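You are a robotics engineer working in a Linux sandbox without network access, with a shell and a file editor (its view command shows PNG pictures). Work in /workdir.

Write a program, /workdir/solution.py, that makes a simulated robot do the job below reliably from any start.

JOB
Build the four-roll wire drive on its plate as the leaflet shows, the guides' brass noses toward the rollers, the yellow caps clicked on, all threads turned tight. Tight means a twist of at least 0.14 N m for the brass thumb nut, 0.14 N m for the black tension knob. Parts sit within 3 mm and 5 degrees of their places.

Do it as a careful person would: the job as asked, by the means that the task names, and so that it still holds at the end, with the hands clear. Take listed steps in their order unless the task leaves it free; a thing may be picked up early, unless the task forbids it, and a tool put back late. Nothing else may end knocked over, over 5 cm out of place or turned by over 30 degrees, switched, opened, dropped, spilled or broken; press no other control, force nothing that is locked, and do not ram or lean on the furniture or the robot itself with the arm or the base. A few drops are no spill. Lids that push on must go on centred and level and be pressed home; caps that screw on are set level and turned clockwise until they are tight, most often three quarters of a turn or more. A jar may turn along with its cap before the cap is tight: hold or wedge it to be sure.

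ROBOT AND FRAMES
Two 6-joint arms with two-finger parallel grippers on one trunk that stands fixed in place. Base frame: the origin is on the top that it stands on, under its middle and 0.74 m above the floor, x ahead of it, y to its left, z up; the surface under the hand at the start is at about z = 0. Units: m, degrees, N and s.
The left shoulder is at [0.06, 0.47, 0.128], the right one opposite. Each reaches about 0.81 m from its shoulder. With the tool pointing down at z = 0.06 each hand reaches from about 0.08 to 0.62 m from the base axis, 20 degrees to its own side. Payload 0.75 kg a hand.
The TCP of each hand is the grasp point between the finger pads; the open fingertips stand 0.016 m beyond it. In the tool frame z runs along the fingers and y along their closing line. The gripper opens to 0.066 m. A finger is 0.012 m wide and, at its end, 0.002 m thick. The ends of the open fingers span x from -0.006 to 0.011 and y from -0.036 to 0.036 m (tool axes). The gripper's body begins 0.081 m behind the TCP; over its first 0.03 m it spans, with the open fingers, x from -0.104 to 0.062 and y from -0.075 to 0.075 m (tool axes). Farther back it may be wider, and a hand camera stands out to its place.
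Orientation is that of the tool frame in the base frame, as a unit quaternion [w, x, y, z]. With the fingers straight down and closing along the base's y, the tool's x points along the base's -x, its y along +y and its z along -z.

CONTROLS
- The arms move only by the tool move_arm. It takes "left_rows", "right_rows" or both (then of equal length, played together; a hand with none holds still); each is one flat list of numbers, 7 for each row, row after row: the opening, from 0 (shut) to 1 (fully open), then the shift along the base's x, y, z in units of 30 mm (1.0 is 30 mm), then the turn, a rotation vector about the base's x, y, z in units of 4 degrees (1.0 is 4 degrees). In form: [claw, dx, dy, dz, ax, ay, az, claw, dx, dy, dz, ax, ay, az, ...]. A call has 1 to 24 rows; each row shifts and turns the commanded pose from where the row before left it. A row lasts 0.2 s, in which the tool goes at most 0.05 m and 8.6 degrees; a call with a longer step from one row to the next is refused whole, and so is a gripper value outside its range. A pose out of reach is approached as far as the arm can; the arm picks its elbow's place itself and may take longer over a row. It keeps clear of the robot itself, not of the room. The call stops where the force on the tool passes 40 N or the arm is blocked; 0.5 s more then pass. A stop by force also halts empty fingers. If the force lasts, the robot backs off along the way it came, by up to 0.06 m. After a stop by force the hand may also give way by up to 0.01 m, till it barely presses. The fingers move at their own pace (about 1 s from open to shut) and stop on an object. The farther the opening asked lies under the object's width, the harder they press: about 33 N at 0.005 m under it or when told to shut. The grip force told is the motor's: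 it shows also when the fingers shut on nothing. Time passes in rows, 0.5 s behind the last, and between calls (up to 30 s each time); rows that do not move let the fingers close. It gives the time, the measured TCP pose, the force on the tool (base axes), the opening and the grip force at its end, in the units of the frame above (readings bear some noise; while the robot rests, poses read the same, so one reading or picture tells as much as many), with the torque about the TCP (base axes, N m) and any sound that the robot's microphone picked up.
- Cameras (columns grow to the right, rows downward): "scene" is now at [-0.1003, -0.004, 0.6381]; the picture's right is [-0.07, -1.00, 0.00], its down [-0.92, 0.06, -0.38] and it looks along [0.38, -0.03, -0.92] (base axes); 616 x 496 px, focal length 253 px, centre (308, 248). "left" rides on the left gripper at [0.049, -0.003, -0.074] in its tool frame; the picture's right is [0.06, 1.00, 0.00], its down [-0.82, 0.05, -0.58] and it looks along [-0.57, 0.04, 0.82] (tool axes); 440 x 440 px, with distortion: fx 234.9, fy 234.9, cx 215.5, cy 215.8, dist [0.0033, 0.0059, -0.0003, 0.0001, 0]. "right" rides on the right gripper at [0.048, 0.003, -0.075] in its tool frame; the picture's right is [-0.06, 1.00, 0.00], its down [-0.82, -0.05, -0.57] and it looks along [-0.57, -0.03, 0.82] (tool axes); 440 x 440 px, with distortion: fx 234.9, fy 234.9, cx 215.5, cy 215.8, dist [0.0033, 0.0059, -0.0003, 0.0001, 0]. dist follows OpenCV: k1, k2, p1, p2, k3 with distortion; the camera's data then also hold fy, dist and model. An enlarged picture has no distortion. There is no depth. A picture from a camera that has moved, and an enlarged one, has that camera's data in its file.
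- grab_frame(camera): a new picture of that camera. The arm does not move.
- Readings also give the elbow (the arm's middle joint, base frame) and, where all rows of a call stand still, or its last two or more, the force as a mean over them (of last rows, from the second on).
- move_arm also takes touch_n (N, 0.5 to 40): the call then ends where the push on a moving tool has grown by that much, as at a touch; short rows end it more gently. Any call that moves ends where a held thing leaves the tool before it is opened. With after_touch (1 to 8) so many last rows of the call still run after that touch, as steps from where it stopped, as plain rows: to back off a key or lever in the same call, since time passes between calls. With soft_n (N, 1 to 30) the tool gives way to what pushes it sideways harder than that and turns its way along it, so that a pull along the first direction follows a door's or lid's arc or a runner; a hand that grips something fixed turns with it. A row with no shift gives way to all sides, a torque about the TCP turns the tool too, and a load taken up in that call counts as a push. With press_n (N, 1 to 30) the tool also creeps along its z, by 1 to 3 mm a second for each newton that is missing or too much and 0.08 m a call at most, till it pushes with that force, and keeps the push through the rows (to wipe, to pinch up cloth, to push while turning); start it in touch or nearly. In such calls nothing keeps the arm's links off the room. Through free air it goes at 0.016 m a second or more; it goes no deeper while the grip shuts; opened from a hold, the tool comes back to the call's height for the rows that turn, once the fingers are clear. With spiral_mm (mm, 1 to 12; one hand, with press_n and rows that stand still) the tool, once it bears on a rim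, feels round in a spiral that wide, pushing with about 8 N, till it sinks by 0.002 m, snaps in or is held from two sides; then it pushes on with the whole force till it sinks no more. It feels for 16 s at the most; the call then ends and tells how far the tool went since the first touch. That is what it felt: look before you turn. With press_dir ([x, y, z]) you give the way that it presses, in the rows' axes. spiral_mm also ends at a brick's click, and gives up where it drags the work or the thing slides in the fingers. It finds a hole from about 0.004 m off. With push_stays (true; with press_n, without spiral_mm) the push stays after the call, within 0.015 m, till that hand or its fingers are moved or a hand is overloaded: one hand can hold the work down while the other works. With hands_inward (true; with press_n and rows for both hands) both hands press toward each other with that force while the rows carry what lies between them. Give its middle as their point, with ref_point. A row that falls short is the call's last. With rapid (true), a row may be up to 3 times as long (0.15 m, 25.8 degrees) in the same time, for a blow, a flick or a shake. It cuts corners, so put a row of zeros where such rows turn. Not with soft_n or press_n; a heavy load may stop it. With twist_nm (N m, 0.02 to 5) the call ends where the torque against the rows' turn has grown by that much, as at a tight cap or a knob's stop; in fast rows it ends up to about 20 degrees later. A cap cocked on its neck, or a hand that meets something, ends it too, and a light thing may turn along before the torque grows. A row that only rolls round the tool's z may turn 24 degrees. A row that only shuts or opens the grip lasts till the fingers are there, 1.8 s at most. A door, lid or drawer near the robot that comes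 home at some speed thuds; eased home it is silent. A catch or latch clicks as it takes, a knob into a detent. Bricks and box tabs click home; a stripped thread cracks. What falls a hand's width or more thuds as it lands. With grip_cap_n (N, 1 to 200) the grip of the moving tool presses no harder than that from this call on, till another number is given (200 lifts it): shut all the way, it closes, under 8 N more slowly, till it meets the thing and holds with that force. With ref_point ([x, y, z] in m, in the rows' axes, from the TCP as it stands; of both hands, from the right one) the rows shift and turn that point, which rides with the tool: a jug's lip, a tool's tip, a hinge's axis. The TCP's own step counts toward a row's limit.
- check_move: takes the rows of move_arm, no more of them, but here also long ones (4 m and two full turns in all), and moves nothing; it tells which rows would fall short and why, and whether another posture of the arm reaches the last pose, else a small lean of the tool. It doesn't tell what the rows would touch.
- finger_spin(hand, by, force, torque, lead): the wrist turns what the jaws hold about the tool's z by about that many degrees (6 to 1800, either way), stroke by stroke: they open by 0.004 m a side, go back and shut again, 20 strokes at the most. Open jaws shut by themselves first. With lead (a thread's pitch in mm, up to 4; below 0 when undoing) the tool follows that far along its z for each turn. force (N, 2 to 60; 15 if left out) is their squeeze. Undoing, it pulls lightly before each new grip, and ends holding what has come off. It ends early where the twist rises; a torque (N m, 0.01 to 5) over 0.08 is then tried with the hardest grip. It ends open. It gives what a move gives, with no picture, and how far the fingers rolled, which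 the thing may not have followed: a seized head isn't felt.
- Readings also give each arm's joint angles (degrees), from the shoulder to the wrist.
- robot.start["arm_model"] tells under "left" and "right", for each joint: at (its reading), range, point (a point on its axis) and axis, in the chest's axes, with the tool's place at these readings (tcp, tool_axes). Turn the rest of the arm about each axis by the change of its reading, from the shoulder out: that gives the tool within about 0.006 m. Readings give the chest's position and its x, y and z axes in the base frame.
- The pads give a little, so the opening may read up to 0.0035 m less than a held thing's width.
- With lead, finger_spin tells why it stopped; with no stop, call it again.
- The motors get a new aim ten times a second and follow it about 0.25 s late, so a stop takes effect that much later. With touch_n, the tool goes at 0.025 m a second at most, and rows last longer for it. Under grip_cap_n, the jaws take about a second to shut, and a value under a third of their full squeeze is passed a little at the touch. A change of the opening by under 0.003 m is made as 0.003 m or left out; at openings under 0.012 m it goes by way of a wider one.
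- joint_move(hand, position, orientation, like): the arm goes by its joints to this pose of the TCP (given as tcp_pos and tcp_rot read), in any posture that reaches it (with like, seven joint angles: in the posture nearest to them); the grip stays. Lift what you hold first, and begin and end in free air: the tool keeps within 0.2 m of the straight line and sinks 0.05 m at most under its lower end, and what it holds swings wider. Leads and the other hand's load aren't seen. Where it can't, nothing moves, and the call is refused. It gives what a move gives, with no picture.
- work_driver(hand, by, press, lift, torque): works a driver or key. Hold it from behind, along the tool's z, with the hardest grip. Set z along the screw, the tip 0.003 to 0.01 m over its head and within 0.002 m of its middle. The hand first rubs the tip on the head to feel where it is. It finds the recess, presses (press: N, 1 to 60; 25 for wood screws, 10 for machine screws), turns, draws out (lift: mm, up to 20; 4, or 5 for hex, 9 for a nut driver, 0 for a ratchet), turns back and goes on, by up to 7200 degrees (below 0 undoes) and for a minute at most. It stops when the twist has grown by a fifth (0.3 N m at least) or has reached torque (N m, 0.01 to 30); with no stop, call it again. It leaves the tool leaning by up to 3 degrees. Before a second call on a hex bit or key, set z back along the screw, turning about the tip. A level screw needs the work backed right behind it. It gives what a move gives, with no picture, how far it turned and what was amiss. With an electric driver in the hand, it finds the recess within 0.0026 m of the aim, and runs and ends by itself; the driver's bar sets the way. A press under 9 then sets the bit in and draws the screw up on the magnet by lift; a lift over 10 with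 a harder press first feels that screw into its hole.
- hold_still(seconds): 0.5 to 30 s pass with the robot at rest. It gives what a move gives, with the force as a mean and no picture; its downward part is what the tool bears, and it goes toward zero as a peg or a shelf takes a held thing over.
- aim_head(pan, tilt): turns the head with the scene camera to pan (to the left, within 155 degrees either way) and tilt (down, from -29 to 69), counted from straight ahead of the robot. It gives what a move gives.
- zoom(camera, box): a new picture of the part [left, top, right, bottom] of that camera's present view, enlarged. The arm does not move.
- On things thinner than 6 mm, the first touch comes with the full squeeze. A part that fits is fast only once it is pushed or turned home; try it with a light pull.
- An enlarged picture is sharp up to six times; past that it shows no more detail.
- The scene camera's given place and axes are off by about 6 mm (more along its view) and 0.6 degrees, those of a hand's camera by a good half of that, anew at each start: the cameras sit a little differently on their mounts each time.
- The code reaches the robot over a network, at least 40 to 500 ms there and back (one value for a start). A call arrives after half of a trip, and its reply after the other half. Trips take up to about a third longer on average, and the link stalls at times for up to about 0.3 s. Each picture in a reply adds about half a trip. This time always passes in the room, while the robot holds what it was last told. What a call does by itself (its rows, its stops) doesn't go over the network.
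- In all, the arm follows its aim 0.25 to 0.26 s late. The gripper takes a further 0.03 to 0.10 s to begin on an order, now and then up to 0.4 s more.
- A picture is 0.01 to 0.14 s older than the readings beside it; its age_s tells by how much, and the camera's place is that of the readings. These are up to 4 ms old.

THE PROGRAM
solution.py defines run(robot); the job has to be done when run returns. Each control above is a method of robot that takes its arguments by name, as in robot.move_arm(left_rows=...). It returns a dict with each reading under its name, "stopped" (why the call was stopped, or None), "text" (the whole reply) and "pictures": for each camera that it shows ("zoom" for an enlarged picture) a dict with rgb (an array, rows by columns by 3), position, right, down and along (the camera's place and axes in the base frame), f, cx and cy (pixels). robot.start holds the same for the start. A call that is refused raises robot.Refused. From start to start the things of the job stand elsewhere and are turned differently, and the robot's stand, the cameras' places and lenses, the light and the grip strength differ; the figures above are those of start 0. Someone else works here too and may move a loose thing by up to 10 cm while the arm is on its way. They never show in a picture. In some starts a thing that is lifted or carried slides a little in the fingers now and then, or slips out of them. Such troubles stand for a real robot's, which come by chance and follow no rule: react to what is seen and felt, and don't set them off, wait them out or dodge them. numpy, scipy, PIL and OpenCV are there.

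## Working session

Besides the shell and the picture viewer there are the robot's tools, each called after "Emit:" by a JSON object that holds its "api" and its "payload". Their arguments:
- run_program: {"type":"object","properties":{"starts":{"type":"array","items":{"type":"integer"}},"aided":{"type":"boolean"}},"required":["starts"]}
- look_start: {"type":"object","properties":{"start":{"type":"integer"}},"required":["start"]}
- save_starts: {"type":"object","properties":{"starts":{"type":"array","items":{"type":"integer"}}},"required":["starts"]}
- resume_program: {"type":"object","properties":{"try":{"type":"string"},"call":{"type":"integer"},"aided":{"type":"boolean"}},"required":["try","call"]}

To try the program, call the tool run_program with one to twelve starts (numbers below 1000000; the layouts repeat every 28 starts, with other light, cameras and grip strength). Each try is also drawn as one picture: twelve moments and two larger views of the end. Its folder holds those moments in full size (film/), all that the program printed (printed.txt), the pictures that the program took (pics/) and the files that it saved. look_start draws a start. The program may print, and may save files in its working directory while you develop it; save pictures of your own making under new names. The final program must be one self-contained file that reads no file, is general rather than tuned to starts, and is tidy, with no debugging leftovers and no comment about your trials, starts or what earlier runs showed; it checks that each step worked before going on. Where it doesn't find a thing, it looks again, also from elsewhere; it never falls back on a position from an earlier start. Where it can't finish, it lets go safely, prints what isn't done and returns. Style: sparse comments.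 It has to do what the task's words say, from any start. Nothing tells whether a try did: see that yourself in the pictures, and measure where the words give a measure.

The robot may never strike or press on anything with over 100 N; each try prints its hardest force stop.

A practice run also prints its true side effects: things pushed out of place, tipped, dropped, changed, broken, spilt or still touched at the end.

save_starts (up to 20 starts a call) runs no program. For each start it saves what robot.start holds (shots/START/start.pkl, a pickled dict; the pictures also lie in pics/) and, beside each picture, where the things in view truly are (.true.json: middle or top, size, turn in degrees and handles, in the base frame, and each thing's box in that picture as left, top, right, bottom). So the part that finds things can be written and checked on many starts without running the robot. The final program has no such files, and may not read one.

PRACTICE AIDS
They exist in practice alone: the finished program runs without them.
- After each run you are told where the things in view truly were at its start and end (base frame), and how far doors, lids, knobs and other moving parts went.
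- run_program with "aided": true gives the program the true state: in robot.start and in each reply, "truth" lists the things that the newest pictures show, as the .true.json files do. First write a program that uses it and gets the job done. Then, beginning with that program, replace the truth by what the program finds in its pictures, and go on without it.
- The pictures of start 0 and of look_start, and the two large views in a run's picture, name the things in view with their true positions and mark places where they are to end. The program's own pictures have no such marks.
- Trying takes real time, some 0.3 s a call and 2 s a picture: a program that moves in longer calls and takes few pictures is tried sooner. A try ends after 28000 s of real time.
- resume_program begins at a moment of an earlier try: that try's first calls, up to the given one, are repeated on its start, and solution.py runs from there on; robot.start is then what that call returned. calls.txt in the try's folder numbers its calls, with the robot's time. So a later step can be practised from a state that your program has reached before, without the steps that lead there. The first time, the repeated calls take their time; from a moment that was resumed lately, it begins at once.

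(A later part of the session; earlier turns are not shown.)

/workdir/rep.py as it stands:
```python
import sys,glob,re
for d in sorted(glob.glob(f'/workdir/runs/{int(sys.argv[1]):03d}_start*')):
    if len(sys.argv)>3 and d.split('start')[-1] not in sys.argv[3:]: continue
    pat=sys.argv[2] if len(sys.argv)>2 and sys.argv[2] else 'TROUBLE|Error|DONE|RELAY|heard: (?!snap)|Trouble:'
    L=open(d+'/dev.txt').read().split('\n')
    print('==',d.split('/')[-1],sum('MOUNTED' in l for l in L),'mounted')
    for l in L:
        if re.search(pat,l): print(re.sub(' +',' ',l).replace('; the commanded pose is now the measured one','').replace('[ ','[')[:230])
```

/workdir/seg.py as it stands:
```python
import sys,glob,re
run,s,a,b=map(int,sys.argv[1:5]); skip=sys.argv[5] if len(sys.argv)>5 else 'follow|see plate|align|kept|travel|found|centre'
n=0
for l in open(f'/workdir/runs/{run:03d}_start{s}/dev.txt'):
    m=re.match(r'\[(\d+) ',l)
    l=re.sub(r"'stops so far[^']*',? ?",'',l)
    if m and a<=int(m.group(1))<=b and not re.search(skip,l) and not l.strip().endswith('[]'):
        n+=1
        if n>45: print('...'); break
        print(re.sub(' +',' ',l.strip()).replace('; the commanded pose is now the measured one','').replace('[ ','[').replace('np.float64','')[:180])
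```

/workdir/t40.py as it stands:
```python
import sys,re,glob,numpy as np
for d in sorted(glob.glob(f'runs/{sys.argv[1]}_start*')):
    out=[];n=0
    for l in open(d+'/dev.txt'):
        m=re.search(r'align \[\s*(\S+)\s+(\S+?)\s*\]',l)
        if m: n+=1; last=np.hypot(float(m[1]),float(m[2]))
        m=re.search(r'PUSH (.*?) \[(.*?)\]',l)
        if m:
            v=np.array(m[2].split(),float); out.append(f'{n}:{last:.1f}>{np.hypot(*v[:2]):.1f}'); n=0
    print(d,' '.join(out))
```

View /workdir/v/a.png

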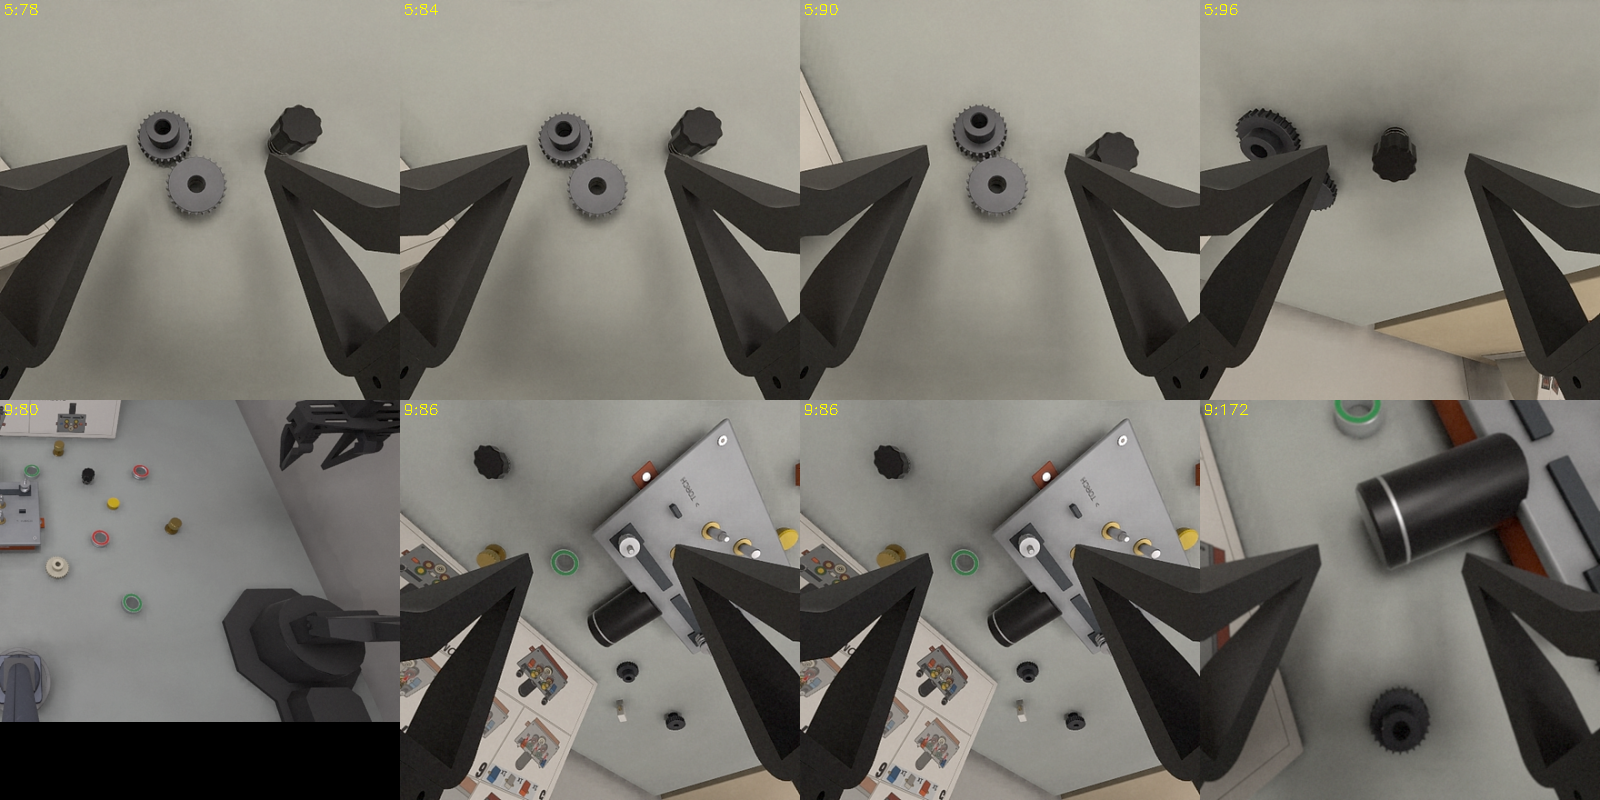

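```bash
cd /workdir && cp devsol.py solution.py
```

```text
(no output)
```

Emit:
{"api": "run_program", "payload": {"starts": [46,28,48,50,51,52,53,54,55,73,75]}}

```text
start 46: the program ran to its end; ended at 1411 s after 777 calls; force stops 0; side effects: none; picture: runs/035_start46/film.png
truly, at the start (base frame, m): cream drive gear middle [0.395, 0.421, 0.011], turned 151.0 degrees; black hub gear middle [0.378, 0.223, 0.011], turned -80.0 degrees; red feed roller middle [0.095, 0.079, 0.006], turned -51.0 degrees; black hub gear middle [0.372, 0.092, 0.011], turned 2.0 degrees; red feed roller middle [0.419, -0.186, 0.006], turned -178.0 degrees; black hub gear middle [0.154, 0.198, 0.011], turned 82.0 degrees; green pressure roller middle [0.308, -0.304, 0.006], turned 120.0 degrees; black hub gear middle [0.382, 0.34, 0.011], turned 60.0 degrees; green pressure roller middle [0.338, -0.127, 0.006], turned -169.0 degrees; blue inlet guide middle [0.33, 0.189, 0.016], turned 71.0 degrees; white middle guide middle [0.322, 0.355, 0.016], turned 124.0 degrees; orange outlet guide middle [0.227, 0.18, 0.016], turned -112.0 degrees; brass thumb nut middle [0.151, -0.31, 0.015], turned 13.0 degrees; brass thumb nut middle [0.15, -0.185, 0.015], turned 66.0 degrees; yellow axle cap middle [0.431, 0.089, 0.007], turned -175.0 degrees; yellow axle cap middle [0.332, -0.207, 0.007], turned -30.0 degrees
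truly, at the end (base frame, m): cream drive gear middle [0.228, 0.02, 0.055], turned 90.0 degrees; black hub gear middle [0.246, 0.058, 0.055], turned -127.0 degrees; red feed roller middle [0.246, -0.019, 0.06], turned 24.0 degrees; black hub gear middle [0.284, -0.018, 0.055], turned -27.0 degrees; red feed roller middle [0.246, 0.058, 0.06], turned 167.0 degrees; black hub gear middle [0.246, -0.018, 0.055], turned 113.0 degrees; green pressure roller middle [0.283, 0.058, 0.06], turned 120.0 degrees; black hub gear middle [0.284, 0.058, 0.055], turned 45.0 degrees; green pressure roller middle [0.284, -0.018, 0.06], turned 132.0 degrees; blue inlet guide middle [0.265, 0.095, 0.058], turned -90.0 degrees; white middle guide middle [0.265, 0.02, 0.058], turned 90.0 degrees; orange outlet guide middle [0.265, -0.056, 0.058], turned -90.0 degrees; brass thumb nut middle [0.246, 0.058, 0.081], turned 30.0 degrees; brass thumb nut middle [0.246, -0.018, 0.081], turned -107.0 degrees; yellow axle cap middle [0.284, 0.058, 0.073], turned -143.0 degrees; yellow axle cap middle [0.284, -0.018, 0.073], turned -16.0 degrees
The wire drive is built.

start 28: the program ran to its end; ended at 1441 s after 767 calls; force stops 0; side effects: none; picture: runs/035_start28/film.png
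truly, at the start (base frame, m): cream drive gear middle [0.284, 0.35, 0.011], turned 120.0 degrees; black hub gear middle [0.349, 0.236, 0.011], turned 141.0 degrees; red feed roller middle [0.457, -0.173, 0.006], turned 170.0 degrees; black hub gear middle [0.165, -0.004, 0.011], turned -100.0 degrees; red feed roller middle [0.306, -0.36, 0.006], turned 38.0 degrees; black hub gear middle [0.391, 0.063, 0.011], turned -35.0 degrees; green pressure roller middle [0.286, -0.496, 0.006], turned -139.0 degrees; black hub gear middle [0.112, 0.064, 0.011], turned -41.0 degrees; green pressure roller middle [0.462, -0.355, 0.006], turned -104.0 degrees; blue inlet guide middle [0.34, 0.159, 0.016], turned 124.0 degrees; white middle guide middle [0.426, 0.211, 0.016], turned -50.0 degrees; orange outlet guide middle [0.225, 0.078, 0.016], turned -172.0 degrees; brass thumb nut middle [0.401, -0.277, 0.015], turned -102.0 degrees; brass thumb nut middle [0.217, -0.182, 0.015], turned 89.0 degrees; yellow axle cap middle [0.207, -0.37, 0.007], turned 125.0 degrees; yellow axle cap middle [0.372, -0.34, 0.007], turned 112.0 degrees
truly, at the end (base frame, m): cream drive gear middle [0.278, -0.08, 0.055], turned 75.0 degrees; black hub gear middle [0.334, -0.042, 0.055], turned 156.0 degrees; red feed roller middle [0.297, -0.118, 0.06], turned 43.0 degrees; black hub gear middle [0.296, -0.042, 0.055], turned -143.0 degrees; red feed roller middle [0.297, -0.041, 0.06], turned 39.0 degrees; black hub gear middle [0.334, -0.118, 0.055], turned -65.0 degrees; green pressure roller middle [0.334, -0.118, 0.06], turned -108.0 degrees; black hub gear middle [0.296, -0.118, 0.055], turned -24.0 degrees; green pressure roller middle [0.333, -0.043, 0.06], turned -89.0 degrees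; blue inlet guide middle [0.315, -0.005, 0.058], turned -90.0 degrees; white middle guide middle [0.315, -0.08, 0.058], turned -90.0 degrees; orange outlet guide middle [0.315, -0.156, 0.058], turned -90.0 degrees; brass thumb nut middle [0.296, -0.042, 0.081], turned -71.0 degrees; brass thumb nut middle [0.296, -0.118, 0.081], turned 150.0 degrees; yellow axle cap middle [0.334, -0.118, 0.073], turned 141.0 degrees; yellow axle cap middle [0.334, -0.042, 0.073], turned 143.0 degrees
The wire drive is built.

start 48: the program ran to its end; ended at 1516 s after 826 calls; force stops 0; side effects: none; picture: runs/035_start48/film.png
truly, at the start (base frame, m): cream drive gear middle [0.083, 0.117, 0.011], turned -15.0 degrees; black hub gear middle [0.226, 0.254, 0.011], turned -51.0 degrees; red feed roller middle [0.484, 0.203, 0.006], turned 73.0 degrees; black hub gear middle [0.356, 0.372, 0.011], turned -164.0 degrees; red feed roller middle [0.103, 0.019, 0.006], turned -89.0 degrees; black hub gear middle [0.412, 0.144, 0.011], turned 11.0 degrees; green pressure roller middle [0.216, -0.3, 0.006], turned 97.0 degrees; black hub gear middle [0.326, 0.28, 0.011], turned -30.0 degrees; green pressure roller middle [0.307, -0.288, 0.006], turned -95.0 degrees; blue inlet guide middle [0.249, 0.458, 0.016], turned 30.0 degrees; white middle guide middle [0.397, 0.308, 0.016], turned -166.0 degrees; orange outlet guide middle [0.411, 0.394, 0.016], turned 140.0 degrees; brass thumb nut middle [0.222, -0.155, 0.015], turned 53.0 degrees; brass thumb nut middle [0.348, -0.096, 0.015], turned 164.0 degrees; yellow axle cap middle [0.268, -0.226, 0.007], turned -110.0 degrees; yellow axle cap middle [0.208, 0.028, 0.007], turned 8.0 degrees
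truly, at the end (base frame, m): cream drive gear middle [0.278, 0.07, 0.055], turned -30.0 degrees; black hub gear middle [0.334, 0.108, 0.055], turned -38.0 degrees; red feed roller middle [0.296, 0.107, 0.06], turned 179.0 degrees; black hub gear middle [0.296, 0.032, 0.055], turned 167.0 degrees; red feed roller middle [0.297, 0.032, 0.06], turned -103.0 degrees; black hub gear middle [0.334, 0.032, 0.055], turned -17.0 degrees; green pressure roller middle [0.334, 0.033, 0.06], turned 83.0 degrees; black hub gear middle [0.296, 0.108, 0.055], turned -90.0 degrees; green pressure roller middle [0.334, 0.108, 0.06], turned -172.0 degrees; blue inlet guide middle [0.315, 0.146, 0.058], turned -90.0 degrees; white middle guide middle [0.315, 0.07, 0.058], turned 90.0 degrees; orange outlet guide middle [0.315, -0.005, 0.058], turned -90.0 degrees; brass thumb nut middle [0.296, 0.108, 0.081], turned 113.0 degrees; brass thumb nut middle [0.296, 0.032, 0.081], turned -179.0 degrees; yellow axle cap middle [0.334, 0.032, 0.074], turned -95.0 degrees; yellow axle cap middle [0.334, 0.108, 0.073], turned -36.0 degrees
The wire drive is built.

start 50: the program ran to its end; ended at 1541 s after 895 calls; force stops 0; side effects: none; picture: runs/035_start50/film.png
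truly, at the start (base frame, m): cream drive gear middle [0.098, -0.007, 0.011], turned -46.0 degrees; black hub gear middle [0.25, 0.272, 0.011], turned 51.0 degrees; red feed roller middle [0.554, -0.329, 0.006], turned -176.0 degrees; black hub gear middle [0.372, 0.127, 0.011], turned -174.0 degrees; red feed roller middle [0.391, -0.169, 0.006], turned -38.0 degrees; black hub gear middle [0.495, 0.116, 0.011], turned -167.0 degrees; green pressure roller middle [0.306, -0.287, 0.006], turned 53.0 degrees; black hub gear middle [0.474, 0.26, 0.011], turned -2.0 degrees; green pressure roller middle [0.225, -0.244, 0.006], turned 160.0 degrees; blue inlet guide middle [0.455, 0.022, 0.016], turned -52.0 degrees; white middle guide middle [0.202, 0.03, 0.016], turned 16.0 degrees; orange outlet guide middle [0.347, 0.204, 0.016], turned -15.0 degrees; brass thumb nut middle [0.248, -0.156, 0.015], turned 74.0 degrees; brass thumb nut middle [0.297, -0.438, 0.015], turned 40.0 degrees; yellow axle cap middle [0.186, -0.342, 0.007], turned 33.0 degrees; yellow axle cap middle [0.444, -0.102, 0.007], turned -104.0 degrees
truly, at the end (base frame, m): cream drive gear middle [0.278, -0.03, 0.055], turned -62.0 degrees; black hub gear middle [0.296, 0.008, 0.055], turned 7.0 degrees; red feed roller middle [0.297, -0.068, 0.06], turned -26.0 degrees; black hub gear middle [0.334, 0.008, 0.055], turned -143.0 degrees; red feed roller middle [0.297, 0.009, 0.06], turned -113.0 degrees; black hub gear middle [0.334, -0.068, 0.055], turned -137.0 degrees; green pressure roller middle [0.334, 0.008, 0.06], turned 52.0 degrees; black hub gear middle [0.296, -0.068, 0.055], turned -33.0 degrees; green pressure roller middle [0.334, -0.068, 0.06], turned 133.0 degrees; blue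 inlet guide middle [0.315, 0.046, 0.058], turned -91.0 degrees; white middle guide middle [0.315, -0.03, 0.058], turned 90.0 degrees; orange outlet guide middle [0.315, -0.106, 0.058], turned -90.0 degrees; brass thumb nut middle [0.296, -0.068, 0.081], turned 78.0 degrees; brass thumb nut middle [0.296, 0.008, 0.081], turned 91.0 degrees; yellow axle cap middle [0.334, 0.008, 0.074], turned 48.0 degrees; yellow axle cap middle [0.334, -0.068, 0.073], turned -133.0 degrees
The wire drive is built.

start 51: the program ran to its end; ended at 1219 s after 797 calls; force stops 0; side effects: none; picture: runs/035_start51/film.png
truly, at the start (base frame, m): cream drive gear middle [0.202, 0.341, 0.011], turned -120.0 degrees; black hub gear middle [0.145, -0.013, 0.011], turned 174.0 degrees; red feed roller middle [0.317, -0.299, 0.006], turned 165.0 degrees; black hub gear middle [0.2, 0.175, 0.011], turned -129.0 degrees; red feed roller middle [0.521, -0.214, 0.006], turned -120.0 degrees; black hub gear middle [0.273, 0.321, 0.011], turned 28.0 degrees; green pressure roller middle [0.174, -0.334, 0.006], turned 64.0 degrees; black hub gear middle [0.329, -0.118, 0.011], turned 18.0 degrees; green pressure roller middle [0.488, -0.388, 0.006], turned 162.0 degrees; blue inlet guide middle [0.421, 0.312, 0.016], turned -126.0 degrees; white middle guide middle [0.065, 0.1, 0.016], turned 120.0 degrees; orange outlet guide middle [0.431, 0.076, 0.016], turned 130.0 degrees; brass thumb nut middle [0.128, -0.176, 0.015], turned -126.0 degrees; brass thumb nut middle [0.285, -0.22, 0.015], turned 117.0 degrees; yellow axle cap middle [0.36, -0.211, 0.007], turned 174.0 degrees; yellow axle cap middle [0.192, -0.189, 0.007], turned -49.0 degrees
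truly, at the end (base frame, m): cream drive gear middle [0.228, 0.02, 0.055], turned -150.0 degrees; black hub gear middle [0.284, 0.058, 0.055], turned -167.0 degrees; red feed roller middle [0.246, 0.059, 0.06], turned 167.0 degrees; black hub gear middle [0.246, 0.058, 0.055], turned -162.0 degrees; red feed roller middle [0.247, -0.018, 0.06], turned 44.0 degrees; black hub gear middle [0.246, -0.018, 0.055], turned 12.0 degrees; green pressure roller middle [0.284, -0.017, 0.06], turned 48.0 degrees; black hub gear middle [0.284, -0.018, 0.055], turned -43.0 degrees; green pressure roller middle [0.284, 0.058, 0.06], turned 177.0 degrees; blue inlet guide middle [0.265, 0.096, 0.058], turned -90.0 degrees; white middle guide middle [0.265, 0.02, 0.058], turned 90.0 degrees; orange outlet guide middle [0.265, -0.055, 0.058], turned -91.0 degrees; brass thumb nut middle [0.246, 0.058, 0.081], turned -127.0 degrees; brass thumb nut middle [0.246, -0.018, 0.081], turned 153.0 degrees; yellow axle cap middle [0.284, 0.058, 0.073], turned -172.0 degrees; yellow axle cap middle [0.284, -0.018, 0.073], turned -48.0 degrees
The wire drive is built.

start 52: the program ran to its end; ended at 1257 s after 810 calls; force stops 0; side effects: none; picture: runs/035_start52/film.png
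truly, at the start (base frame, m): cream drive gear middle [0.345, 0.208, 0.011], turned 31.0 degrees; black hub gear middle [0.057, 0.328, 0.011], turned -167.0 degrees; red feed roller middle [0.402, -0.276, 0.006], turned -168.0 degrees; black hub gear middle [0.124, 0.236, 0.011], turned 45.0 degrees; red feed roller middle [0.322, -0.438, 0.006], turned 167.0 degrees; black hub gear middle [0.174, -0.01, 0.011], turned -132.0 degrees; green pressure roller middle [0.4, -0.198, 0.006], turned 59.0 degrees; black hub gear middle [0.155, 0.058, 0.011], turned -57.0 degrees; green pressure roller middle [0.212, -0.417, 0.006], turned 39.0 degrees; blue inlet guide middle [0.215, 0.257, 0.016], turned 90.0 degrees; white middle guide middle [0.371, 0.068, 0.016], turned -14.0 degrees; orange outlet guide middle [0.338, 0.325, 0.016], turned -76.0 degrees; brass thumb nut middle [0.214, -0.318, 0.015], turned 1.0 degrees; brass thumb nut middle [0.096, -0.262, 0.015], turned -77.0 degrees; yellow axle cap middle [0.484, -0.435, 0.007], turned -138.0 degrees; yellow axle cap middle [0.356, -0.373, 0.007], turned 17.0 degrees
truly, at the end (base frame, m): cream drive gear middle [0.228, -0.08, 0.055], turned 1.0 degrees; black hub gear middle [0.284, -0.118, 0.055], turned 75.0 degrees; red feed roller middle [0.246, -0.042, 0.06], turned -167.0 degrees; black hub gear middle [0.284, -0.042, 0.055], turned 89.0 degrees; red feed roller middle [0.247, -0.118, 0.06], turned -45.0 degrees; black hub gear middle [0.246, -0.118, 0.055], turned -45.0 degrees; green pressure roller middle [0.283, -0.043, 0.06], turned 58.0 degrees; black hub gear middle [0.246, -0.042, 0.055], turned -116.0 degrees; green pressure roller middle [0.284, -0.118, 0.06], turned 53.0 degrees; blue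 inlet guide middle [0.265, -0.004, 0.058], turned -90.0 degrees; white middle guide middle [0.265, -0.08, 0.058], turned -90.0 degrees; orange outlet guide middle [0.265, -0.155, 0.058], turned -90.0 degrees; brass thumb nut middle [0.246, -0.042, 0.081], turned -1.0 degrees; brass thumb nut middle [0.246, -0.118, 0.081], turned -90.0 degrees; yellow axle cap middle [0.284, -0.042, 0.073], turned -78.0 degrees; yellow axle cap middle [0.284, -0.118, 0.073], turned 61.0 degrees
The wire drive is built.

start 53: the program ran to its end; ended at 1374 s after 777 calls; force stops 0; side effects: none; picture: runs/035_start53/film.png
truly, at the start (base frame, m): cream drive gear middle [0.385, 0.248, 0.011], turned 122.0 degrees; black hub gear middle [0.308, 0.34, 0.011], turned 86.0 degrees; red feed roller middle [0.452, -0.373, 0.006], turned 75.0 degrees; black hub gear middle [0.036, 0.169, 0.011], turned -167.0 degrees; red feed roller middle [0.224, -0.18, 0.006], turned -155.0 degrees; black hub gear middle [0.363, 0.128, 0.011], turned -76.0 degrees; green pressure roller middle [0.23, -0.313, 0.006], turned 132.0 degrees; black hub gear middle [0.507, 0.208, 0.011], turned -108.0 degrees; green pressure roller middle [0.439, -0.124, 0.006], turned -36.0 degrees; blue inlet guide middle [0.468, 0.313, 0.016], turned 155.0 degrees; white middle guide middle [0.139, 0.238, 0.016], turned -34.0 degrees; orange outlet guide middle [0.151, 0.296, 0.016], turned 108.0 degrees; brass thumb nut middle [0.179, -0.002, 0.015], turned -56.0 degrees; brass thumb nut middle [0.463, -0.038, 0.015], turned 27.0 degrees; yellow axle cap middle [0.332, -0.147, 0.007], turned 38.0 degrees; yellow axle cap middle [0.449, -0.234, 0.007], turned -16.0 degrees
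truly, at the end (base frame, m): cream drive gear middle [0.228, 0.02, 0.055], turned 87.0 degrees; black hub gear middle [0.246, 0.058, 0.055], turned 25.0 degrees; red feed roller middle [0.246, 0.058, 0.06], turned 105.0 degrees; red feed roller middle [0.246, -0.018, 0.06], turned -66.0 degrees; black hub gear middle [0.284, -0.018, 0.055], turned -122.0 degrees; green pressure roller middle [0.284, -0.018, 0.06], turned 117.0 degrees; black hub gear middle [0.284, 0.058, 0.055], turned 174.0 degrees; green pressure roller middle [0.284, 0.059, 0.06], turned -67.0 degrees; blue inlet guide middle [0.265, 0.095, 0.058], turned -90.0 degrees; white middle guide middle [0.265, 0.02, 0.058], turned -90.0 degrees; orange outlet guide middle [0.265, -0.056, 0.058], turned -90.0 degrees; brass thumb nut middle [0.246, 0.058, 0.081], turned -112.0 degrees; brass thumb nut middle [0.246, -0.018, 0.081], turned 15.0 degrees; yellow axle cap middle [0.284, -0.018, 0.073], turned 23.0 degrees; yellow axle cap middle [0.284, 0.058, 0.073], turned -31.0 degrees; black tension knob middle [0.319, 0.106, 0.084], turned 118.0 degrees
The wire drive is built.

start 54: the program ran to its end; ended at 1413 s after 770 calls; force stops 0; side effects: none; picture: runs/035_start54/film.png
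truly, at the start (base frame, m): cream drive gear middle [0.194, 0.106, 0.011], turned -7.0 degrees; black hub gear middle [0.257, -0.269, 0.011], turned 175.0 degrees; red feed roller middle [0.363, -0.296, 0.006], turned -26.0 degrees; black hub gear middle [0.415, -0.005, 0.011], turned -42.0 degrees; red feed roller middle [0.052, -0.189, 0.006], turned 60.0 degrees; black hub gear middle [0.132, 0.2, 0.011], turned 33.0 degrees; green pressure roller middle [0.085, -0.101, 0.006], turned 179.0 degrees; black hub gear middle [0.118, 0.351, 0.011], turned -15.0 degrees; green pressure roller middle [0.54, -0.403, 0.006], turned 68.0 degrees; blue inlet guide middle [0.482, 0.221, 0.016], turned 57.0 degrees; white middle guide middle [0.382, 0.208, 0.016], turned 159.0 degrees; orange outlet guide middle [0.312, 0.128, 0.016], turned 146.0 degrees; brass thumb nut middle [0.149, -0.181, 0.015], turned 50.0 degrees; brass thumb nut middle [0.336, -0.494, 0.015], turned 32.0 degrees; yellow axle cap middle [0.222, -0.506, 0.007], turned -90.0 degrees; yellow axle cap middle [0.407, -0.387, 0.007], turned 110.0 degrees
truly, at the end (base frame, m): cream drive gear middle [0.228, -0.08, 0.055], turned -3.0 degrees; black hub gear middle [0.246, -0.042, 0.055], turned 178.0 degrees; red feed roller middle [0.246, -0.041, 0.06], turned -26.0 degrees; black hub gear middle [0.246, -0.118, 0.055], turned -26.0 degrees; red feed roller middle [0.246, -0.117, 0.06], turned 105.0 degrees; black hub gear middle [0.284, -0.042, 0.055], turned 76.0 degrees; green pressure roller middle [0.284, -0.117, 0.06], turned 164.0 degrees; black hub gear middle [0.284, -0.118, 0.055], turned -150.0 degrees; green pressure roller middle [0.284, -0.042, 0.06], turned 99.0 degrees; blue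 inlet guide middle [0.265, -0.004, 0.058], turned -90.0 degrees; white middle guide middle [0.265, -0.08, 0.058], turned 90.0 degrees; orange outlet guide middle [0.265, -0.155, 0.058], turned -90.0 degrees; brass thumb nut middle [0.246, -0.118, 0.081], turned 80.0 degrees; brass thumb nut middle [0.246, -0.042, 0.081], turned 94.0 degrees; yellow axle cap middle [0.284, -0.118, 0.073], turned -15.0 degrees; yellow axle cap middle [0.284, -0.042, 0.073], turned 157.0 degrees
The wire drive is built.

start 55: the program ran to its end; ended at 1291 s after 844 calls; force stops 0; side effects: none; picture: runs/035_start55/film.png
truly, at the start (base frame, m): cream drive gear middle [0.295, 0.26, 0.011], turned -54.0 degrees; black hub gear middle [0.161, -0.035, 0.011], turned 57.0 degrees; red feed roller middle [0.42, -0.182, 0.006], turned -71.0 degrees; black hub gear middle [0.276, 0.123, 0.011], turned 18.0 degrees; red feed roller middle [0.228, -0.441, 0.006], turned -127.0 degrees; black hub gear middle [0.446, 0.088, 0.011], turned -78.0 degrees; green pressure roller middle [0.464, -0.292, 0.006], turned 40.0 degrees; black hub gear middle [0.19, 0.17, 0.011], turned 117.0 degrees; green pressure roller middle [0.385, -0.466, 0.006], turned 87.0 degrees; blue inlet guide middle [0.38, 0.161, 0.016], turned -33.0 degrees; white middle guide middle [0.315, 0.188, 0.016], turned -55.0 degrees; orange outlet guide middle [0.509, 0.281, 0.016], turned -59.0 degrees; brass thumb nut middle [0.387, -0.34, 0.015], turned 158.0 degrees; brass thumb nut middle [0.25, -0.322, 0.015], turned -74.0 degrees; yellow axle cap middle [0.476, -0.14, 0.007], turned -106.0 degrees; yellow axle cap middle [0.387, 0.107, 0.007], turned 75.0 degrees
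truly, at the end (base frame, m): cream drive gear middle [0.278, -0.03, 0.055], turned -73.0 degrees; black hub gear middle [0.296, 0.008, 0.055], turned 28.0 degrees; red feed roller middle [0.296, 0.008, 0.06], turned -42.0 degrees; red feed roller middle [0.296, -0.068, 0.06], turned -168.0 degrees; black hub gear middle [0.334, 0.008, 0.055], turned -49.0 degrees; green pressure roller middle [0.333, 0.008, 0.06], turned 40.0 degrees; black hub gear middle [0.334, -0.068, 0.055], turned 100.0 degrees; green pressure roller middle [0.334, -0.068, 0.06], turned 105.0 degrees; blue inlet guide middle [0.315, 0.045, 0.058], turned -90.0 degrees; white middle guide middle [0.315, -0.03, 0.058], turned -90.0 degrees; orange outlet guide middle [0.315, -0.105, 0.058], turned -90.0 degrees; brass thumb nut middle [0.296, 0.008, 0.081], turned -174.0 degrees; brass thumb nut middle [0.296, -0.068, 0.081], turned -60.0 degrees; yellow axle cap middle [0.334, 0.008, 0.073], turned -106.0 degrees; yellow axle cap middle [0.334, -0.068, 0.073], turned 120.0 degrees; black tension knob middle [0.369, 0.056, 0.084], turned -142.0 degrees
The wire drive is built.

start 73: the program ran to its end; ended at 1188 s after 764 calls; force stops 0; side effects: none; picture: runs/035_start73/film.png
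truly, at the start (base frame, m): cream drive gear middle [0.462, 0.244, 0.011], turned 70.0 degrees; black hub gear middle [0.484, 0.397, 0.011], turned 124.0 degrees; red feed roller middle [0.196, -0.311, 0.006], turned -8.0 degrees; black hub gear middle [0.148, 0.218, 0.011], turned -144.0 degrees; red feed roller middle [0.159, 0.077, 0.006], turned -25.0 degrees; black hub gear middle [0.291, 0.403, 0.011], turned 33.0 degrees; green pressure roller middle [0.23, -0.108, 0.006], turned 167.0 degrees; black hub gear middle [0.325, 0.238, 0.011], turned -7.0 degrees; green pressure roller middle [0.441, 0.137, 0.006], turned 4.0 degrees; blue inlet guide middle [0.225, 0.501, 0.016], turned -15.0 degrees; white middle guide middle [0.205, 0.142, 0.016], turned -121.0 degrees; orange outlet guide middle [0.36, 0.36, 0.016], turned 104.0 degrees; brass thumb nut middle [0.503, -0.349, 0.015], turned -166.0 degrees; brass thumb nut middle [0.406, -0.321, 0.015], turned 5.0 degrees; yellow axle cap middle [0.215, -0.042, 0.007], turned -109.0 degrees; yellow axle cap middle [0.466, -0.177, 0.007], turned 165.0 degrees
truly, at the end (base frame, m): cream drive gear middle [0.278, 0.07, 0.055], turned 85.0 degrees; black hub gear middle [0.296, 0.108, 0.055], turned 49.0 degrees; red feed roller middle [0.296, 0.032, 0.06], turned 97.0 degrees; black hub gear middle [0.334, 0.108, 0.055], turned -99.0 degrees; red feed roller middle [0.296, 0.108, 0.06], turned 81.0 degrees; black hub gear middle [0.334, 0.032, 0.055], turned 17.0 degrees; green pressure roller middle [0.334, 0.108, 0.06], turned -148.0 degrees; black hub gear middle [0.296, 0.032, 0.055], turned -7.0 degrees; green pressure roller middle [0.334, 0.032, 0.06], turned 65.0 degrees; blue inlet guide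 middle [0.315, 0.145, 0.058], turned -90.0 degrees; white middle guide middle [0.315, 0.07, 0.058], turned -90.0 degrees; orange outlet guide middle [0.315, -0.005, 0.058], turned -90.0 degrees; brass thumb nut middle [0.296, 0.032, 0.081], turned -120.0 degrees; brass thumb nut middle [0.296, 0.108, 0.081], turned 86.0 degrees; yellow axle cap middle [0.334, 0.108, 0.074], turned -18.0 degrees; yellow axle cap middle [0.334, 0.032, 0.073], turned 150.0 degrees
The wire drive is built.

start 75: the program ran to its end; ended at 2760 s after 2096 calls; force stops 0; side effects: none; picture: runs/035_start75/film.png
truly, at the start (base frame, m): cream drive gear middle [0.231, 0.38, 0.011], turned -82.0 degrees; black hub gear middle [0.428, 0.138, 0.011], turned 22.0 degrees; red feed roller middle [0.298, -0.119, 0.006], turned -118.0 degrees; black hub gear middle [0.066, 0.208, 0.011], turned -93.0 degrees; red feed roller middle [0.154, -0.22, 0.006], turned -52.0 degrees; black hub gear middle [0.45, 0.377, 0.011], turned -141.0 degrees; green pressure roller middle [0.215, 0.102, 0.006], turned 98.0 degrees; black hub gear middle [0.356, 0.476, 0.011], turned -52.0 degrees; green pressure roller middle [0.232, -0.365, 0.006], turned -77.0 degrees; blue inlet guide middle [0.166, 0.186, 0.016], turned 126.0 degrees; white middle guide middle [0.47, 0.503, 0.016], turned 126.0 degrees; orange outlet guide middle [0.322, 0.426, 0.016], turned -7.0 degrees; brass thumb nut middle [0.375, -0.275, 0.015], turned -32.0 degrees; brass thumb nut middle [0.377, -0.147, 0.015], turned 165.0 degrees; yellow axle cap middle [0.192, -0.068, 0.007], turned 133.0 degrees; yellow axle cap middle [0.032, -0.182, 0.007], turned -146.0 degrees
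truly, at the end (base frame, m): cream drive gear middle [0.278, 0.07, 0.055], turned -109.0 degrees; black hub gear middle [0.334, 0.032, 0.055], turned 78.0 degrees; red feed roller middle [0.296, 0.108, 0.06], turned -178.0 degrees; black hub gear middle [0.334, 0.108, 0.055], turned -33.0 degrees; red feed roller middle [0.297, 0.032, 0.06], turned 23.0 degrees; black hub gear middle [0.296, 0.108, 0.055], turned 131.0 degrees; green pressure roller middle [0.334, 0.108, 0.06], turned 69.0 degrees; green pressure roller middle [0.334, 0.033, 0.06], turned -77.0 degrees; blue inlet guide middle [0.315, 0.145, 0.058], turned -90.0 degrees; white middle guide middle [0.315, 0.07, 0.058], turned 90.0 degrees; orange outlet guide middle [0.315, -0.006, 0.058], turned -90.0 degrees; brass thumb nut middle [0.296, 0.108, 0.081], turned 58.0 degrees; brass thumb nut middle [0.296, 0.032, 0.081], turned -176.0 degrees; yellow axle cap middle [0.334, 0.108, 0.073], turned 162.0 degrees; yellow axle cap middle [0.334, 0.032, 0.073], turned -176.0 degrees; black tension knob middle [0.369, 0.156, 0.084], turned 68.0 degrees
The wire drive is built.
```

```bash
cd /workdir; python rep.py 35 'TROUBLE|Error|UNSEEN|REFUSED|CLICK (22|27)' | cut -c1-170 | head -70; python t40.py 035 | cut -c1-230
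```

```text
== 035_start28 18 mounted
[59 0] TROUBLE cream drive gear (front) the cream drive gear (front) did not go home
== 035_start46 18 mounted
[436 682] TROUBLE brass thumb nut (front left) the right arm did not get there: stopped in row 5 (right hand): the held thing left the tool
[530 870] TROUBLE brass thumb nut (front right) the right arm did not get there: stopped in row 4 (right hand): the held thing left the tool
== 035_start48 18 mounted
[760 0] TROUBLE black tension knob (right) the black tension knob (right) did not go onto its peg
== 035_start50 18 mounted
== 035_start51 18 mounted
[104 0] TROUBLE black hub gear (front right) the black hub gear (front right) did not go onto its peg
[165 0] UNSEEN black hub gear [326.41 -118.68 -0.04] 0.93
[200 284] TROUBLE red feed roller (front left) the right arm did not get there: stopped in row 5 (right hand): the held thing left the tool
== 035_start52 18 mounted
[192 286] TROUBLE black hub gear (rear right) the black hub gear (rear right) could not be lined up
== 035_start53 18 mounted
== 035_start54 18 mounted
== 035_start55 18 mounted
[120 201] TROUBLE black hub gear (rear left) the left arm did not get there: stopped in row 6 (left hand): the held thing left the tool
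[270 408] TROUBLE green pressure roller (rear right) the right arm did not get there: stopped in row 6 (right hand): the held thing left the tool
[743 0] TROUBLE black tension knob (right) the black tension knob (right) did not go onto its peg
[765 0] TROUBLE black tension knob (right) the black tension knob (right) did not go onto its peg
== 035_start73 18 mounted
== 035_start75 18 mounted
[690 1014] TROUBLE brass thumb nut (front left) the brass thumb nut (front left) does not get tight
[1006 1362] TROUBLE brass thumb nut (front left) the fingers lost the brass thumb nut
[1213 1596] TROUBLE brass thumb nut (front left) the fingers lost the brass thumb nut
[1549 1966] TROUBLE brass thumb nut (front left) the brass thumb nut (front left) does not get tight
[1755 2194] TROUBLE brass thumb nut (front left) the fingers lost the brass thumb nut
runs/035_start28 4:0.1>0.3 1:0.3>0.5 4:0.2>0.1 1:0.4>0.1 2:0.3>0.2 2:0.4>0.8 3:0.4>0.6 2:0.4>0.5 2:0.5>0.8 3:0.2>0.4 10:0.2>0.6 6:0.5>0.3 2:0.4>0.6 2:0.5>0.2 3:0.5>0.3 3:0.2>0.1 4:0.4>0.5 6:0.3>1.1 2:0.0>1.0
runs/035_start46 3:0.4>0.2 3:0.5>0.2 7:0.1>0.4 1:0.4>0.4 4:0.4>0.3 2:0.4>1.3 5:0.4>0.4 3:0.4>0.3 4:0.6>0.4 3:0.5>0.5 1:0.1>0.5 6:0.4>0.4 2:0.2>0.1 2:0.3>0.1 4:0.2>1.0 2:0.1>0.2 3:0.5>0.9 3:0.2>0.8
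runs/035_start48 4:0.3>2.1 2:0.4>0.4 1:0.4>0.2 5:0.2>0.5 7:0.8>0.3 2:0.5>0.3 5:0.6>1.0 8:0.4>0.4 8:0.4>0.1 4:0.4>0.7 1:0.2>0.6 7:0.6>2.5 5:0.2>0.5 4:0.3>0.6 3:0.5>0.4 7:0.6>0.0 2:0.1>1.2 2:0.3>1.0 3:0.3>1.1
runs/035_start50 4:0.4>0.4 2:0.3>0.8 4:0.5>0.0 6:0.7>0.5 7:0.7>0.3 2:0.5>0.9 3:0.0>0.6 5:0.3>0.5 2:0.4>1.7 3:0.5>0.5 2:0.3>0.2 9:0.9>0.8 5:0.5>0.5 3:0.5>0.3 4:0.6>0.5 6:0.6>1.2 3:0.1>1.2 4:0.4>1.3
runs/035_start51 5:0.6>0.3 3:0.2>0.4 3:0.5>0.1 2:0.3>0.5 4:0.5>0.4 4:0.4>0.3 4:0.1>1.2 5:0.6>0.7 7:0.7>0.8 3:0.1>0.8 2:0.4>0.5 5:0.4>0.7 2:0.1>0.3 2:0.4>0.4 2:0.4>0.5 7:0.8>0.1 6:0.5>0.2 2:0.3>1.0 6:0.7>0.9
runs/035_start52 8:0.9>0.5 3:0.1>0.3 6:0.6>0.2 3:0.3>0.7 18:0.4>0.3 4:0.2>0.8 2:0.4>0.9 8:0.4>0.8 2:0.5>0.4 4:0.1>1.1 5:0.4>0.7 3:0.5>0.5 3:0.3>0.3 2:0.4>0.7 3:0.2>1.1 2:0.3>0.7 2:0.5>1.0 5:0.3>1.0
runs/035_start53 6:0.6>0.3 6:0.5>0.3 3:0.4>0.3 5:0.3>0.2 3:0.5>0.5 2:0.4>0.4 2:0.3>0.7 6:0.1>0.3 2:0.5>0.6 4:0.1>1.1 2:0.5>0.1 4:0.1>0.7 6:0.2>0.2 4:0.4>0.1 2:0.4>0.4 2:0.4>0.5 5:0.3>0.8 4:0.4>1.0
runs/035_start54 2:0.2>0.6 3:0.2>0.3 4:0.2>0.4 7:0.2>1.1 4:0.2>0.4 4:0.5>0.4 4:0.3>0.3 6:0.0>0.6 2:0.3>0.6 3:0.4>0.9 3:0.4>1.4 5:0.3>0.6 6:0.4>0.4 4:0.5>0.8 4:0.1>0.6 2:0.2>0.1 6:0.7>0.8 5:0.1>1.2
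runs/035_start55 1:0.1>0.4 5:0.3>0.3 3:0.5>0.3 2:0.2>0.2 7:0.5>0.5 2:0.4>0.3 2:0.4>0.4 4:0.4>0.8 4:0.2>1.0 10:0.7>0.7 2:0.4>0.8 5:0.2>1.0 3:0.5>0.4 4:0.6>0.3 6:0.6>0.3 2:0.5>0.2 5:0.3>0.8 6:0.1>0.8 6:0.4>0.6 2:0.2>0.8
runs/035_start73 5:0.4>0.1 6:0.4>0.6 3:0.1>0.4 2:0.3>0.2 3:0.4>0.7 8:0.2>0.5 5:0.2>0.3 7:0.7>0.3 4:0.4>0.1 3:0.2>0.3 4:0.3>0.8 6:0.0>0.8 4:0.4>0.2 4:0.1>0.2 2:0.1>0.3 2:0.5>0.6 2:0.2>0.6 2:0.2>1.0
runs/035_start75 2:0.2>0.4 3:0.4>0.4 6:0.4>0.3 2:0.4>0.5 4:0.5>0.7 7:0.7>0.8 5:0.5>0.9 3:0.2>0.4 2:0.5>0.5 2:0.3>1.7 2:0.3>0.3 6:0.5>0.2 2:0.4>0.1 4:0.3>0.1 2:0.4>0.3 4:0.5>0.8 2:0.2>1.0 4:0.6>1.0
```

```bash
cd /workdir && python seg.py 35 75 470 700 'follow|see plate|align|kept|travel|found|centre|TEXT|bore' | cut -c1-190; echo ....;  python seg.py 35 75 700 1900 'follow|see plate|align|kept|travel|found|centre|TEXT|bore|STROKE' | cut -c1-170
```

```text
[470 0] hold 7 0.64 169 [-0.17 -0.11 0.95 0.18 -0.92 -0.26] width 22.9
[471 0] ENTERED 33.4 [0.28 -0.19 30.37 -0.56 -0.16 0.33] [-0.4 1.2 0.7]
[475 737] PULL 0.02 [2.4 -4.1 -5.9]
[481 751] STROKE 160.0 0.03 [1.04 -0.53 29.72 -1.46 0.55 -152.06] [0.7 -0.6 -0.1] 22.9
[486 762] STROKE 160.0 0.07 [1.28 -0.74 29.25 -1.33 0.54 -152.62] [1. -1.9 0.1] 23.0
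[491 775] STROKE 160.0 0.02 [0.93 -0.64 28.72 -1.45 0.52 -152.28] [-0.9 -0.5 0.4] 22.9
[496 787] STROKE 160.0 0.07 [0.2 -0.38 28.01 -1.5 0.69 -152.75] [-0.4 0.3 -0.2] 22.7
[501 801] STROKE 160.0 0.02 [0.41 -0.42 27.22 -1.45 0.59 -152.74] [1.4 -0.2 1.5] 22.7
[506 812] STROKE 160.0 0.03 [0.93 -0.91 26.44 -1.4 0.35 -152.59] [0.3 -0.9 0.1] 22.9
[511 822] STROKE -72.68 -0.2 [-0.52 -0.81 26.34 0.07 -0.37 79.85] [-0.6 0.9 0.5] 22.7
[529 839] TWISTS [0.11 0.15 0.1 0.09 0.17 0.15 0.17 0.17 0.23 0.18 0.16 0.12 0.09 0.08] [2.1 -1.3 1.2] 22.9
[534 846] STROKE -147.88 -0.24 [-0.06 -0.39 26.14 1.26 -0.24 155.3 ] [-1.6 0.2 0.5] 23.0
[552 864] TWISTS [0.08 0.15 0.17 0.21 0.16 0.16 0.14 0.09 0.09 0.13 0.19 0.13 0.14 0.11] [0.2 -1.6 -0.4] 23.0
[557 870] STROKE -153.58 -0.32 [0.2 0.31 26.07 1.25 -0.3 160.99] [0.5 -0.3 0.4] 23.0
[575 889] TWISTS [0.15 0.17 0.23 0.2 0.1 0.09 0.07 0.14 0.15 0.17 0.16 0.12 0.11 0.09] [2.1 -2.8 1. ] 22.9
[580 896] STROKE -146.48 -0.22 [0.21 1.77 26.71 0.99 -0.51 153.87] [-2.4 1.3 -1.1] 23.4
[598 914] TWISTS [0.01 0.09 0.12 0.22 0.17 0.17 0.14 0.09 0.08 0.17 0.2 0.22 0.17 0.14] [0.4 -2.5 0. ] 23.0
[603 920] STROKE -156.28 -0.3 [-0.57 3.28 26.57 1.45 -0.64 163.75] [0.4 0.1 -0.1] 22.9
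[621 939] TWISTS [0.16 0.2 0.17 0.14 0.11 0.09 0.1 0.18 0.2 0.18 0.21 0.15 0.1 0.1 ] [1.3 -4.3 0.7] 22.9
[626 945] STROKE -147.88 -0.26 [-0.02 3.3 26. 1.12 -0.44 155.43] [-1.1 0.9 -1. ] 23.0
[644 964] TWISTS [0.08 0.08 0.14 0.21 0.12 0.2 0.11 0.08 0.07 0.13 0.17 0.17 0.18 0.12] [0.4 -3.4 0.7] 23.0
[649 971] STROKE -155.08 -0.27 [-0.96 5.02 26.23 1.22 -0.82 162.48] [0.2 0.8 -0.4] 23.0
[667 989] TWISTS [0.16 0.22 0.17 0.14 0.12 0.1 0.08 0.11 0.22 0.19 0.19 0.09 0.08 0.09] [-0.9 -2.6 0.6] 22.6
[672 996] STROKE -147.58 -0.25 [-0.15 4.95 27.47 0.84 -0.71 155. ] [0.6 0.4 0.5] 23.4
[690 1014] TWISTS [0.03 0.13 0.19 0.19 0.18 0.12 0.09 0.1 0.07 0.14 0.19 0.21 0.15 0.11] [2.3 -5.1 1.8] 23.0
[690 1014] TROUBLE brass thumb nut (front left) the brass thumb nut (front left) does not get tight
[695 0] INSPECT brass thumb nut (front left) 0.76
....
[701 1029] gripped 22.7 20.1
[702 0] hold 1 0.73 175 [0.27 -0.16 -10.27 -0.58 -0.19 0.26] width 22.7
[726 1055] TWISTS [0.03 0.08 0.14 0.21 0.12 0.1 0.1 0.04 0.06 0.1 0.14 0.15 0.12 0.11] [-0.8 -1.7 0. ] 22.7
[749 1080] TWISTS [0.08 0.09 0.19 0.14 0.11 0.12 0.09 0.02 0.08 0.13 0.16 0.16 0.11 0.05] [1.2 -2.7 2.2] 22.7
[772 1105] TWISTS [0.06 0.05 0.15 0.18 0.11 0.12 0.1 0.03 0.06 0.14 0.18 0.2 0.11 0.11] [0. -0.4 -0.3] 22.7
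[795 1130] TWISTS [0.07 0.08 0.08 0.21 0.12 0.12 0.08 0.07 0.08 0.09 0.14 0.14 0.13 0.11] [-1. -0.1 -0.8] 22.7
[818 1155] TWISTS [0.03 0.06 0.13 0.2 0.13 0.11 0.07 0.06 0.06 0.09 0.17 0.14 0.16 0.1 ] [1.5 -2.1 1.8] 22.7
[841 1180] TWISTS [0.01 0.09 0.12 0.16 0.15 0.09 0.07 0.02 0.11 0.12 0.18 0.17 0.1 0.11] [1.2 -3.8 0.8] 22.7
[864 1204] TWISTS [0.07 0.07 0.14 0.13 0.11 0.1 0.11 0.05 0.07 0.1 0.17 0.16 0.11 0.1 ] [2.5 -5.3 0.8] 22.7
[887 1229] TWISTS [0.04 0.07 0.13 0.14 0.11 0.03 0.11 0. 0.06 0.09 0.17 0.09 0.1 0.12] [1.6 -4. 1.5] 22.7
[910 1254] TWISTS [0.02 0.09 0.14 0.1 0.11 0.07 0.1 0.04 0.05 0.12 0.15 0.13 0.14 0.08] [0.1 -3.2 2.2] 22.7
[933 1280] TWISTS [-0.1 -0.05 0.02 0.07 0.01 0.06 0.03 0.05 0.05 0.07 0.11 0.17 0.13 0.01] [-0.7 -1.5 2.3] 22.6
[956 1304] TWISTS [0.05 0.05 0.1 0.15 0.12 0.07 0.1 0.01 0.06 0.12 0.13 0.17 0.08 0.09] [2.2 -5.7 0.1] 22.7
[979 1329] TWISTS [0.07 0.1 0.13 0.16 0.1 0.09 0.06 0.01 0.1 0.12 0.16 0.14 0.13 0.06] [1.6 -7. 1.8] 22.7
[1002 1356] TWISTS [-0.04 -0.02 0. 0.03 0.02 -0.01 -0.08 -0.02 0.02 -0.05 0. 0.02 -0.01 -0.02] [-0.3 -0.2 3.1] 0.0
[1006 1362] TROUBLE brass thumb nut (front left) the fingers lost the brass thumb nut
[1012 0] INSPECT brass thumb nut (front left) 0.75
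[1018 1381] gripped 22.7 20.5
[1019 0] hold 1 0.68 158 [-0.21 -0.13 -10.4 -0.43 0.16 0.7 ] width 22.7
[1043 1408] TWISTS [0.04 0.09 0.1 0.19 0.17 0.11 0.09 0.04 0.08 0.14 0.16 0.11 0.09 0.08] [-0.3 0. -0.7] 22.7
[1066 1432] TWISTS [0.06 0.09 0.18 0.18 0.11 0.11 0.09 0.03 0.06 0.11 0.2 0.15 0.12 0.09] [-0.5 0.1 -0.5] 22.7
[1089 1458] TWISTS [0.04 0.1 0.16 0.19 0.15 0.1 0.1 0.04 0.08 0.14 0.17 0.15 0.13 0.12] [0.7 -1.8 0.6] 22.7
[1112 1482] TWISTS [0. 0.07 0.13 0.17 0.14 0.06 0.06 0.09 0.06 0.08 0.18 0.17 0.1 0.1 ] [1.9 -4.1 0.7] 22.7
[1135 1508] TWISTS [0.04 0.03 0.16 0.08 0.08 0.12 0.09 0.07 0.05 0.11 0.15 0.15 0.11 0.08] [1.5 -3.2 2.1] 22.7
[1158 1534] TWISTS [0. 0.09 0.11 0.11 0.13 0.09 0.07 0.02 0.05 0.15 0.13 0.15 0.14 0.11] [0.5 -2.6 0.2] 22.7
[1181 1559] TWISTS [0.03 0.1 0.1 0.14 0.15 0.12 0.08 0.01 0.09 0.14 0.16 0.15 0.14 0.02] [0.8 -2.3 0.5] 22.7
[1204 1584] TWISTS [0.07 0.08 0.15 0.17 0.12 0.06 0.11 0.07 0.08 0.12 0.1 0.1 0.1 0.04] [1.1 -2.2 1.3] 22.7
[1213 1596] TROUBLE brass thumb nut (front left) the fingers lost the brass thumb nut
[1218 0] INSPECT brass thumb nut (front left) 0.72
[1225 1614] gripped 22.9 20.1
[1226 0] hold 7 0.57 143 [0.19 -0.2 -4.43 0.21 0. 0.5 ] width 22.9
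[1250 1641] TWISTS [0.16 0.18 0.2 0.19 0.14 0.11 0.07 0.13 0.15 0.21 0.18 0.2 0.11 0.06] [1.5 -2.4 2.1] 22.9
[1273 1666] TWISTS [0.17 0.18 0.22 0.19 0.11 0.09 0.09 0.12 0.16 0.23 0.19 0.1 0.11 0.06] [2.8 -3.2 2.5] 22.9
[1296 1691] TWISTS [0.1 0.18 0.22 0.2 0.12 0.1 0.08 0.05 0.17 0.18 0.22 0.18 0.15 0.09] [0.2 -1. -0.5] 22.9
[1319 1716] TWISTS [0.06 0.14 0.16 0.21 0.15 0.12 0.15 0.09 0.14 0.18 0.18 0.19 0.11 0.12] [0.8 -3.5 -0.3] 23.0
[1342 1740] TWISTS [0.13 0.14 0.2 0.2 0.16 0.14 0.09 0.09 0.11 0.17 0.19 0.18 0.15 0.14] [1.9 -3.2 -0.2] 22.9
[1365 1765] TWISTS [0.13 0.14 0.23 0.15 0.12 0.14 0.04 0.09 0.14 0.2 0.15 0.12 0.13 0.04] [-0.8 0. 0.1] 22.9
[1388 1791] TWISTS [0.11 0.16 0.2 0.15 0.12 0.12 0.06 0.07 0.13 0.15 0.18 0.15 0.13 0.13] [1.2 -3.3 -0.8] 22.9
[1411 1815] TWISTS [0.1 0.18 0.16 0.17 0.11 0.14 0.03 0.06 0.2 0.17 0.2 0.18 0.11 0.11] [1.2 -3. -0.2] 22.7
[1434 1841] TWISTS [0.07 0.08 0.19 0.14 0.12 0.14 0.07 0.07 0.11 0.18 0.2 0.11 0.13 0.08] [1.2 -2.7 1.1] 22.9
[1457 1865] TWISTS [0.14 0.2 0.16 0.13 0.12 0.11 0.05 0.14 0.15 0.18 0.18 0.18 0.09 0.14] [0. -0.9 2.2] 22.6
[1480 1890] TWISTS [0.12 0.11 0.14 0.14 0.16 0.08 0.1 0.05 0.07 0.17 0.21 0.21 0.02 0.05] [-0.3 -2.5 2.8] 22.7
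[1503 1916] TWISTS [0.07 0.14 0.15 0.13 0.11 0.12 0.06 0.05 0.13 0.14 0.18 0.15 0.06 0.1 ] [-1.6 -0.3 -0.1] 22.6
[1526 1940] TWISTS [0.09 0.1 0.16 0.14 0.16 0.07 0.12 0.11 0.18 0.01 0.07 0.13 0.08 0.04] [-4.1 3.7 1.8] 19.8
[1549 1966] TWISTS [0.06 0.11 0.16 0.13 0.12 0.09 0.02 0.08 0.06 0.18 0.18 0.16 0.09 0.08] [1.2 -5. 0.5] 23.0
...
```

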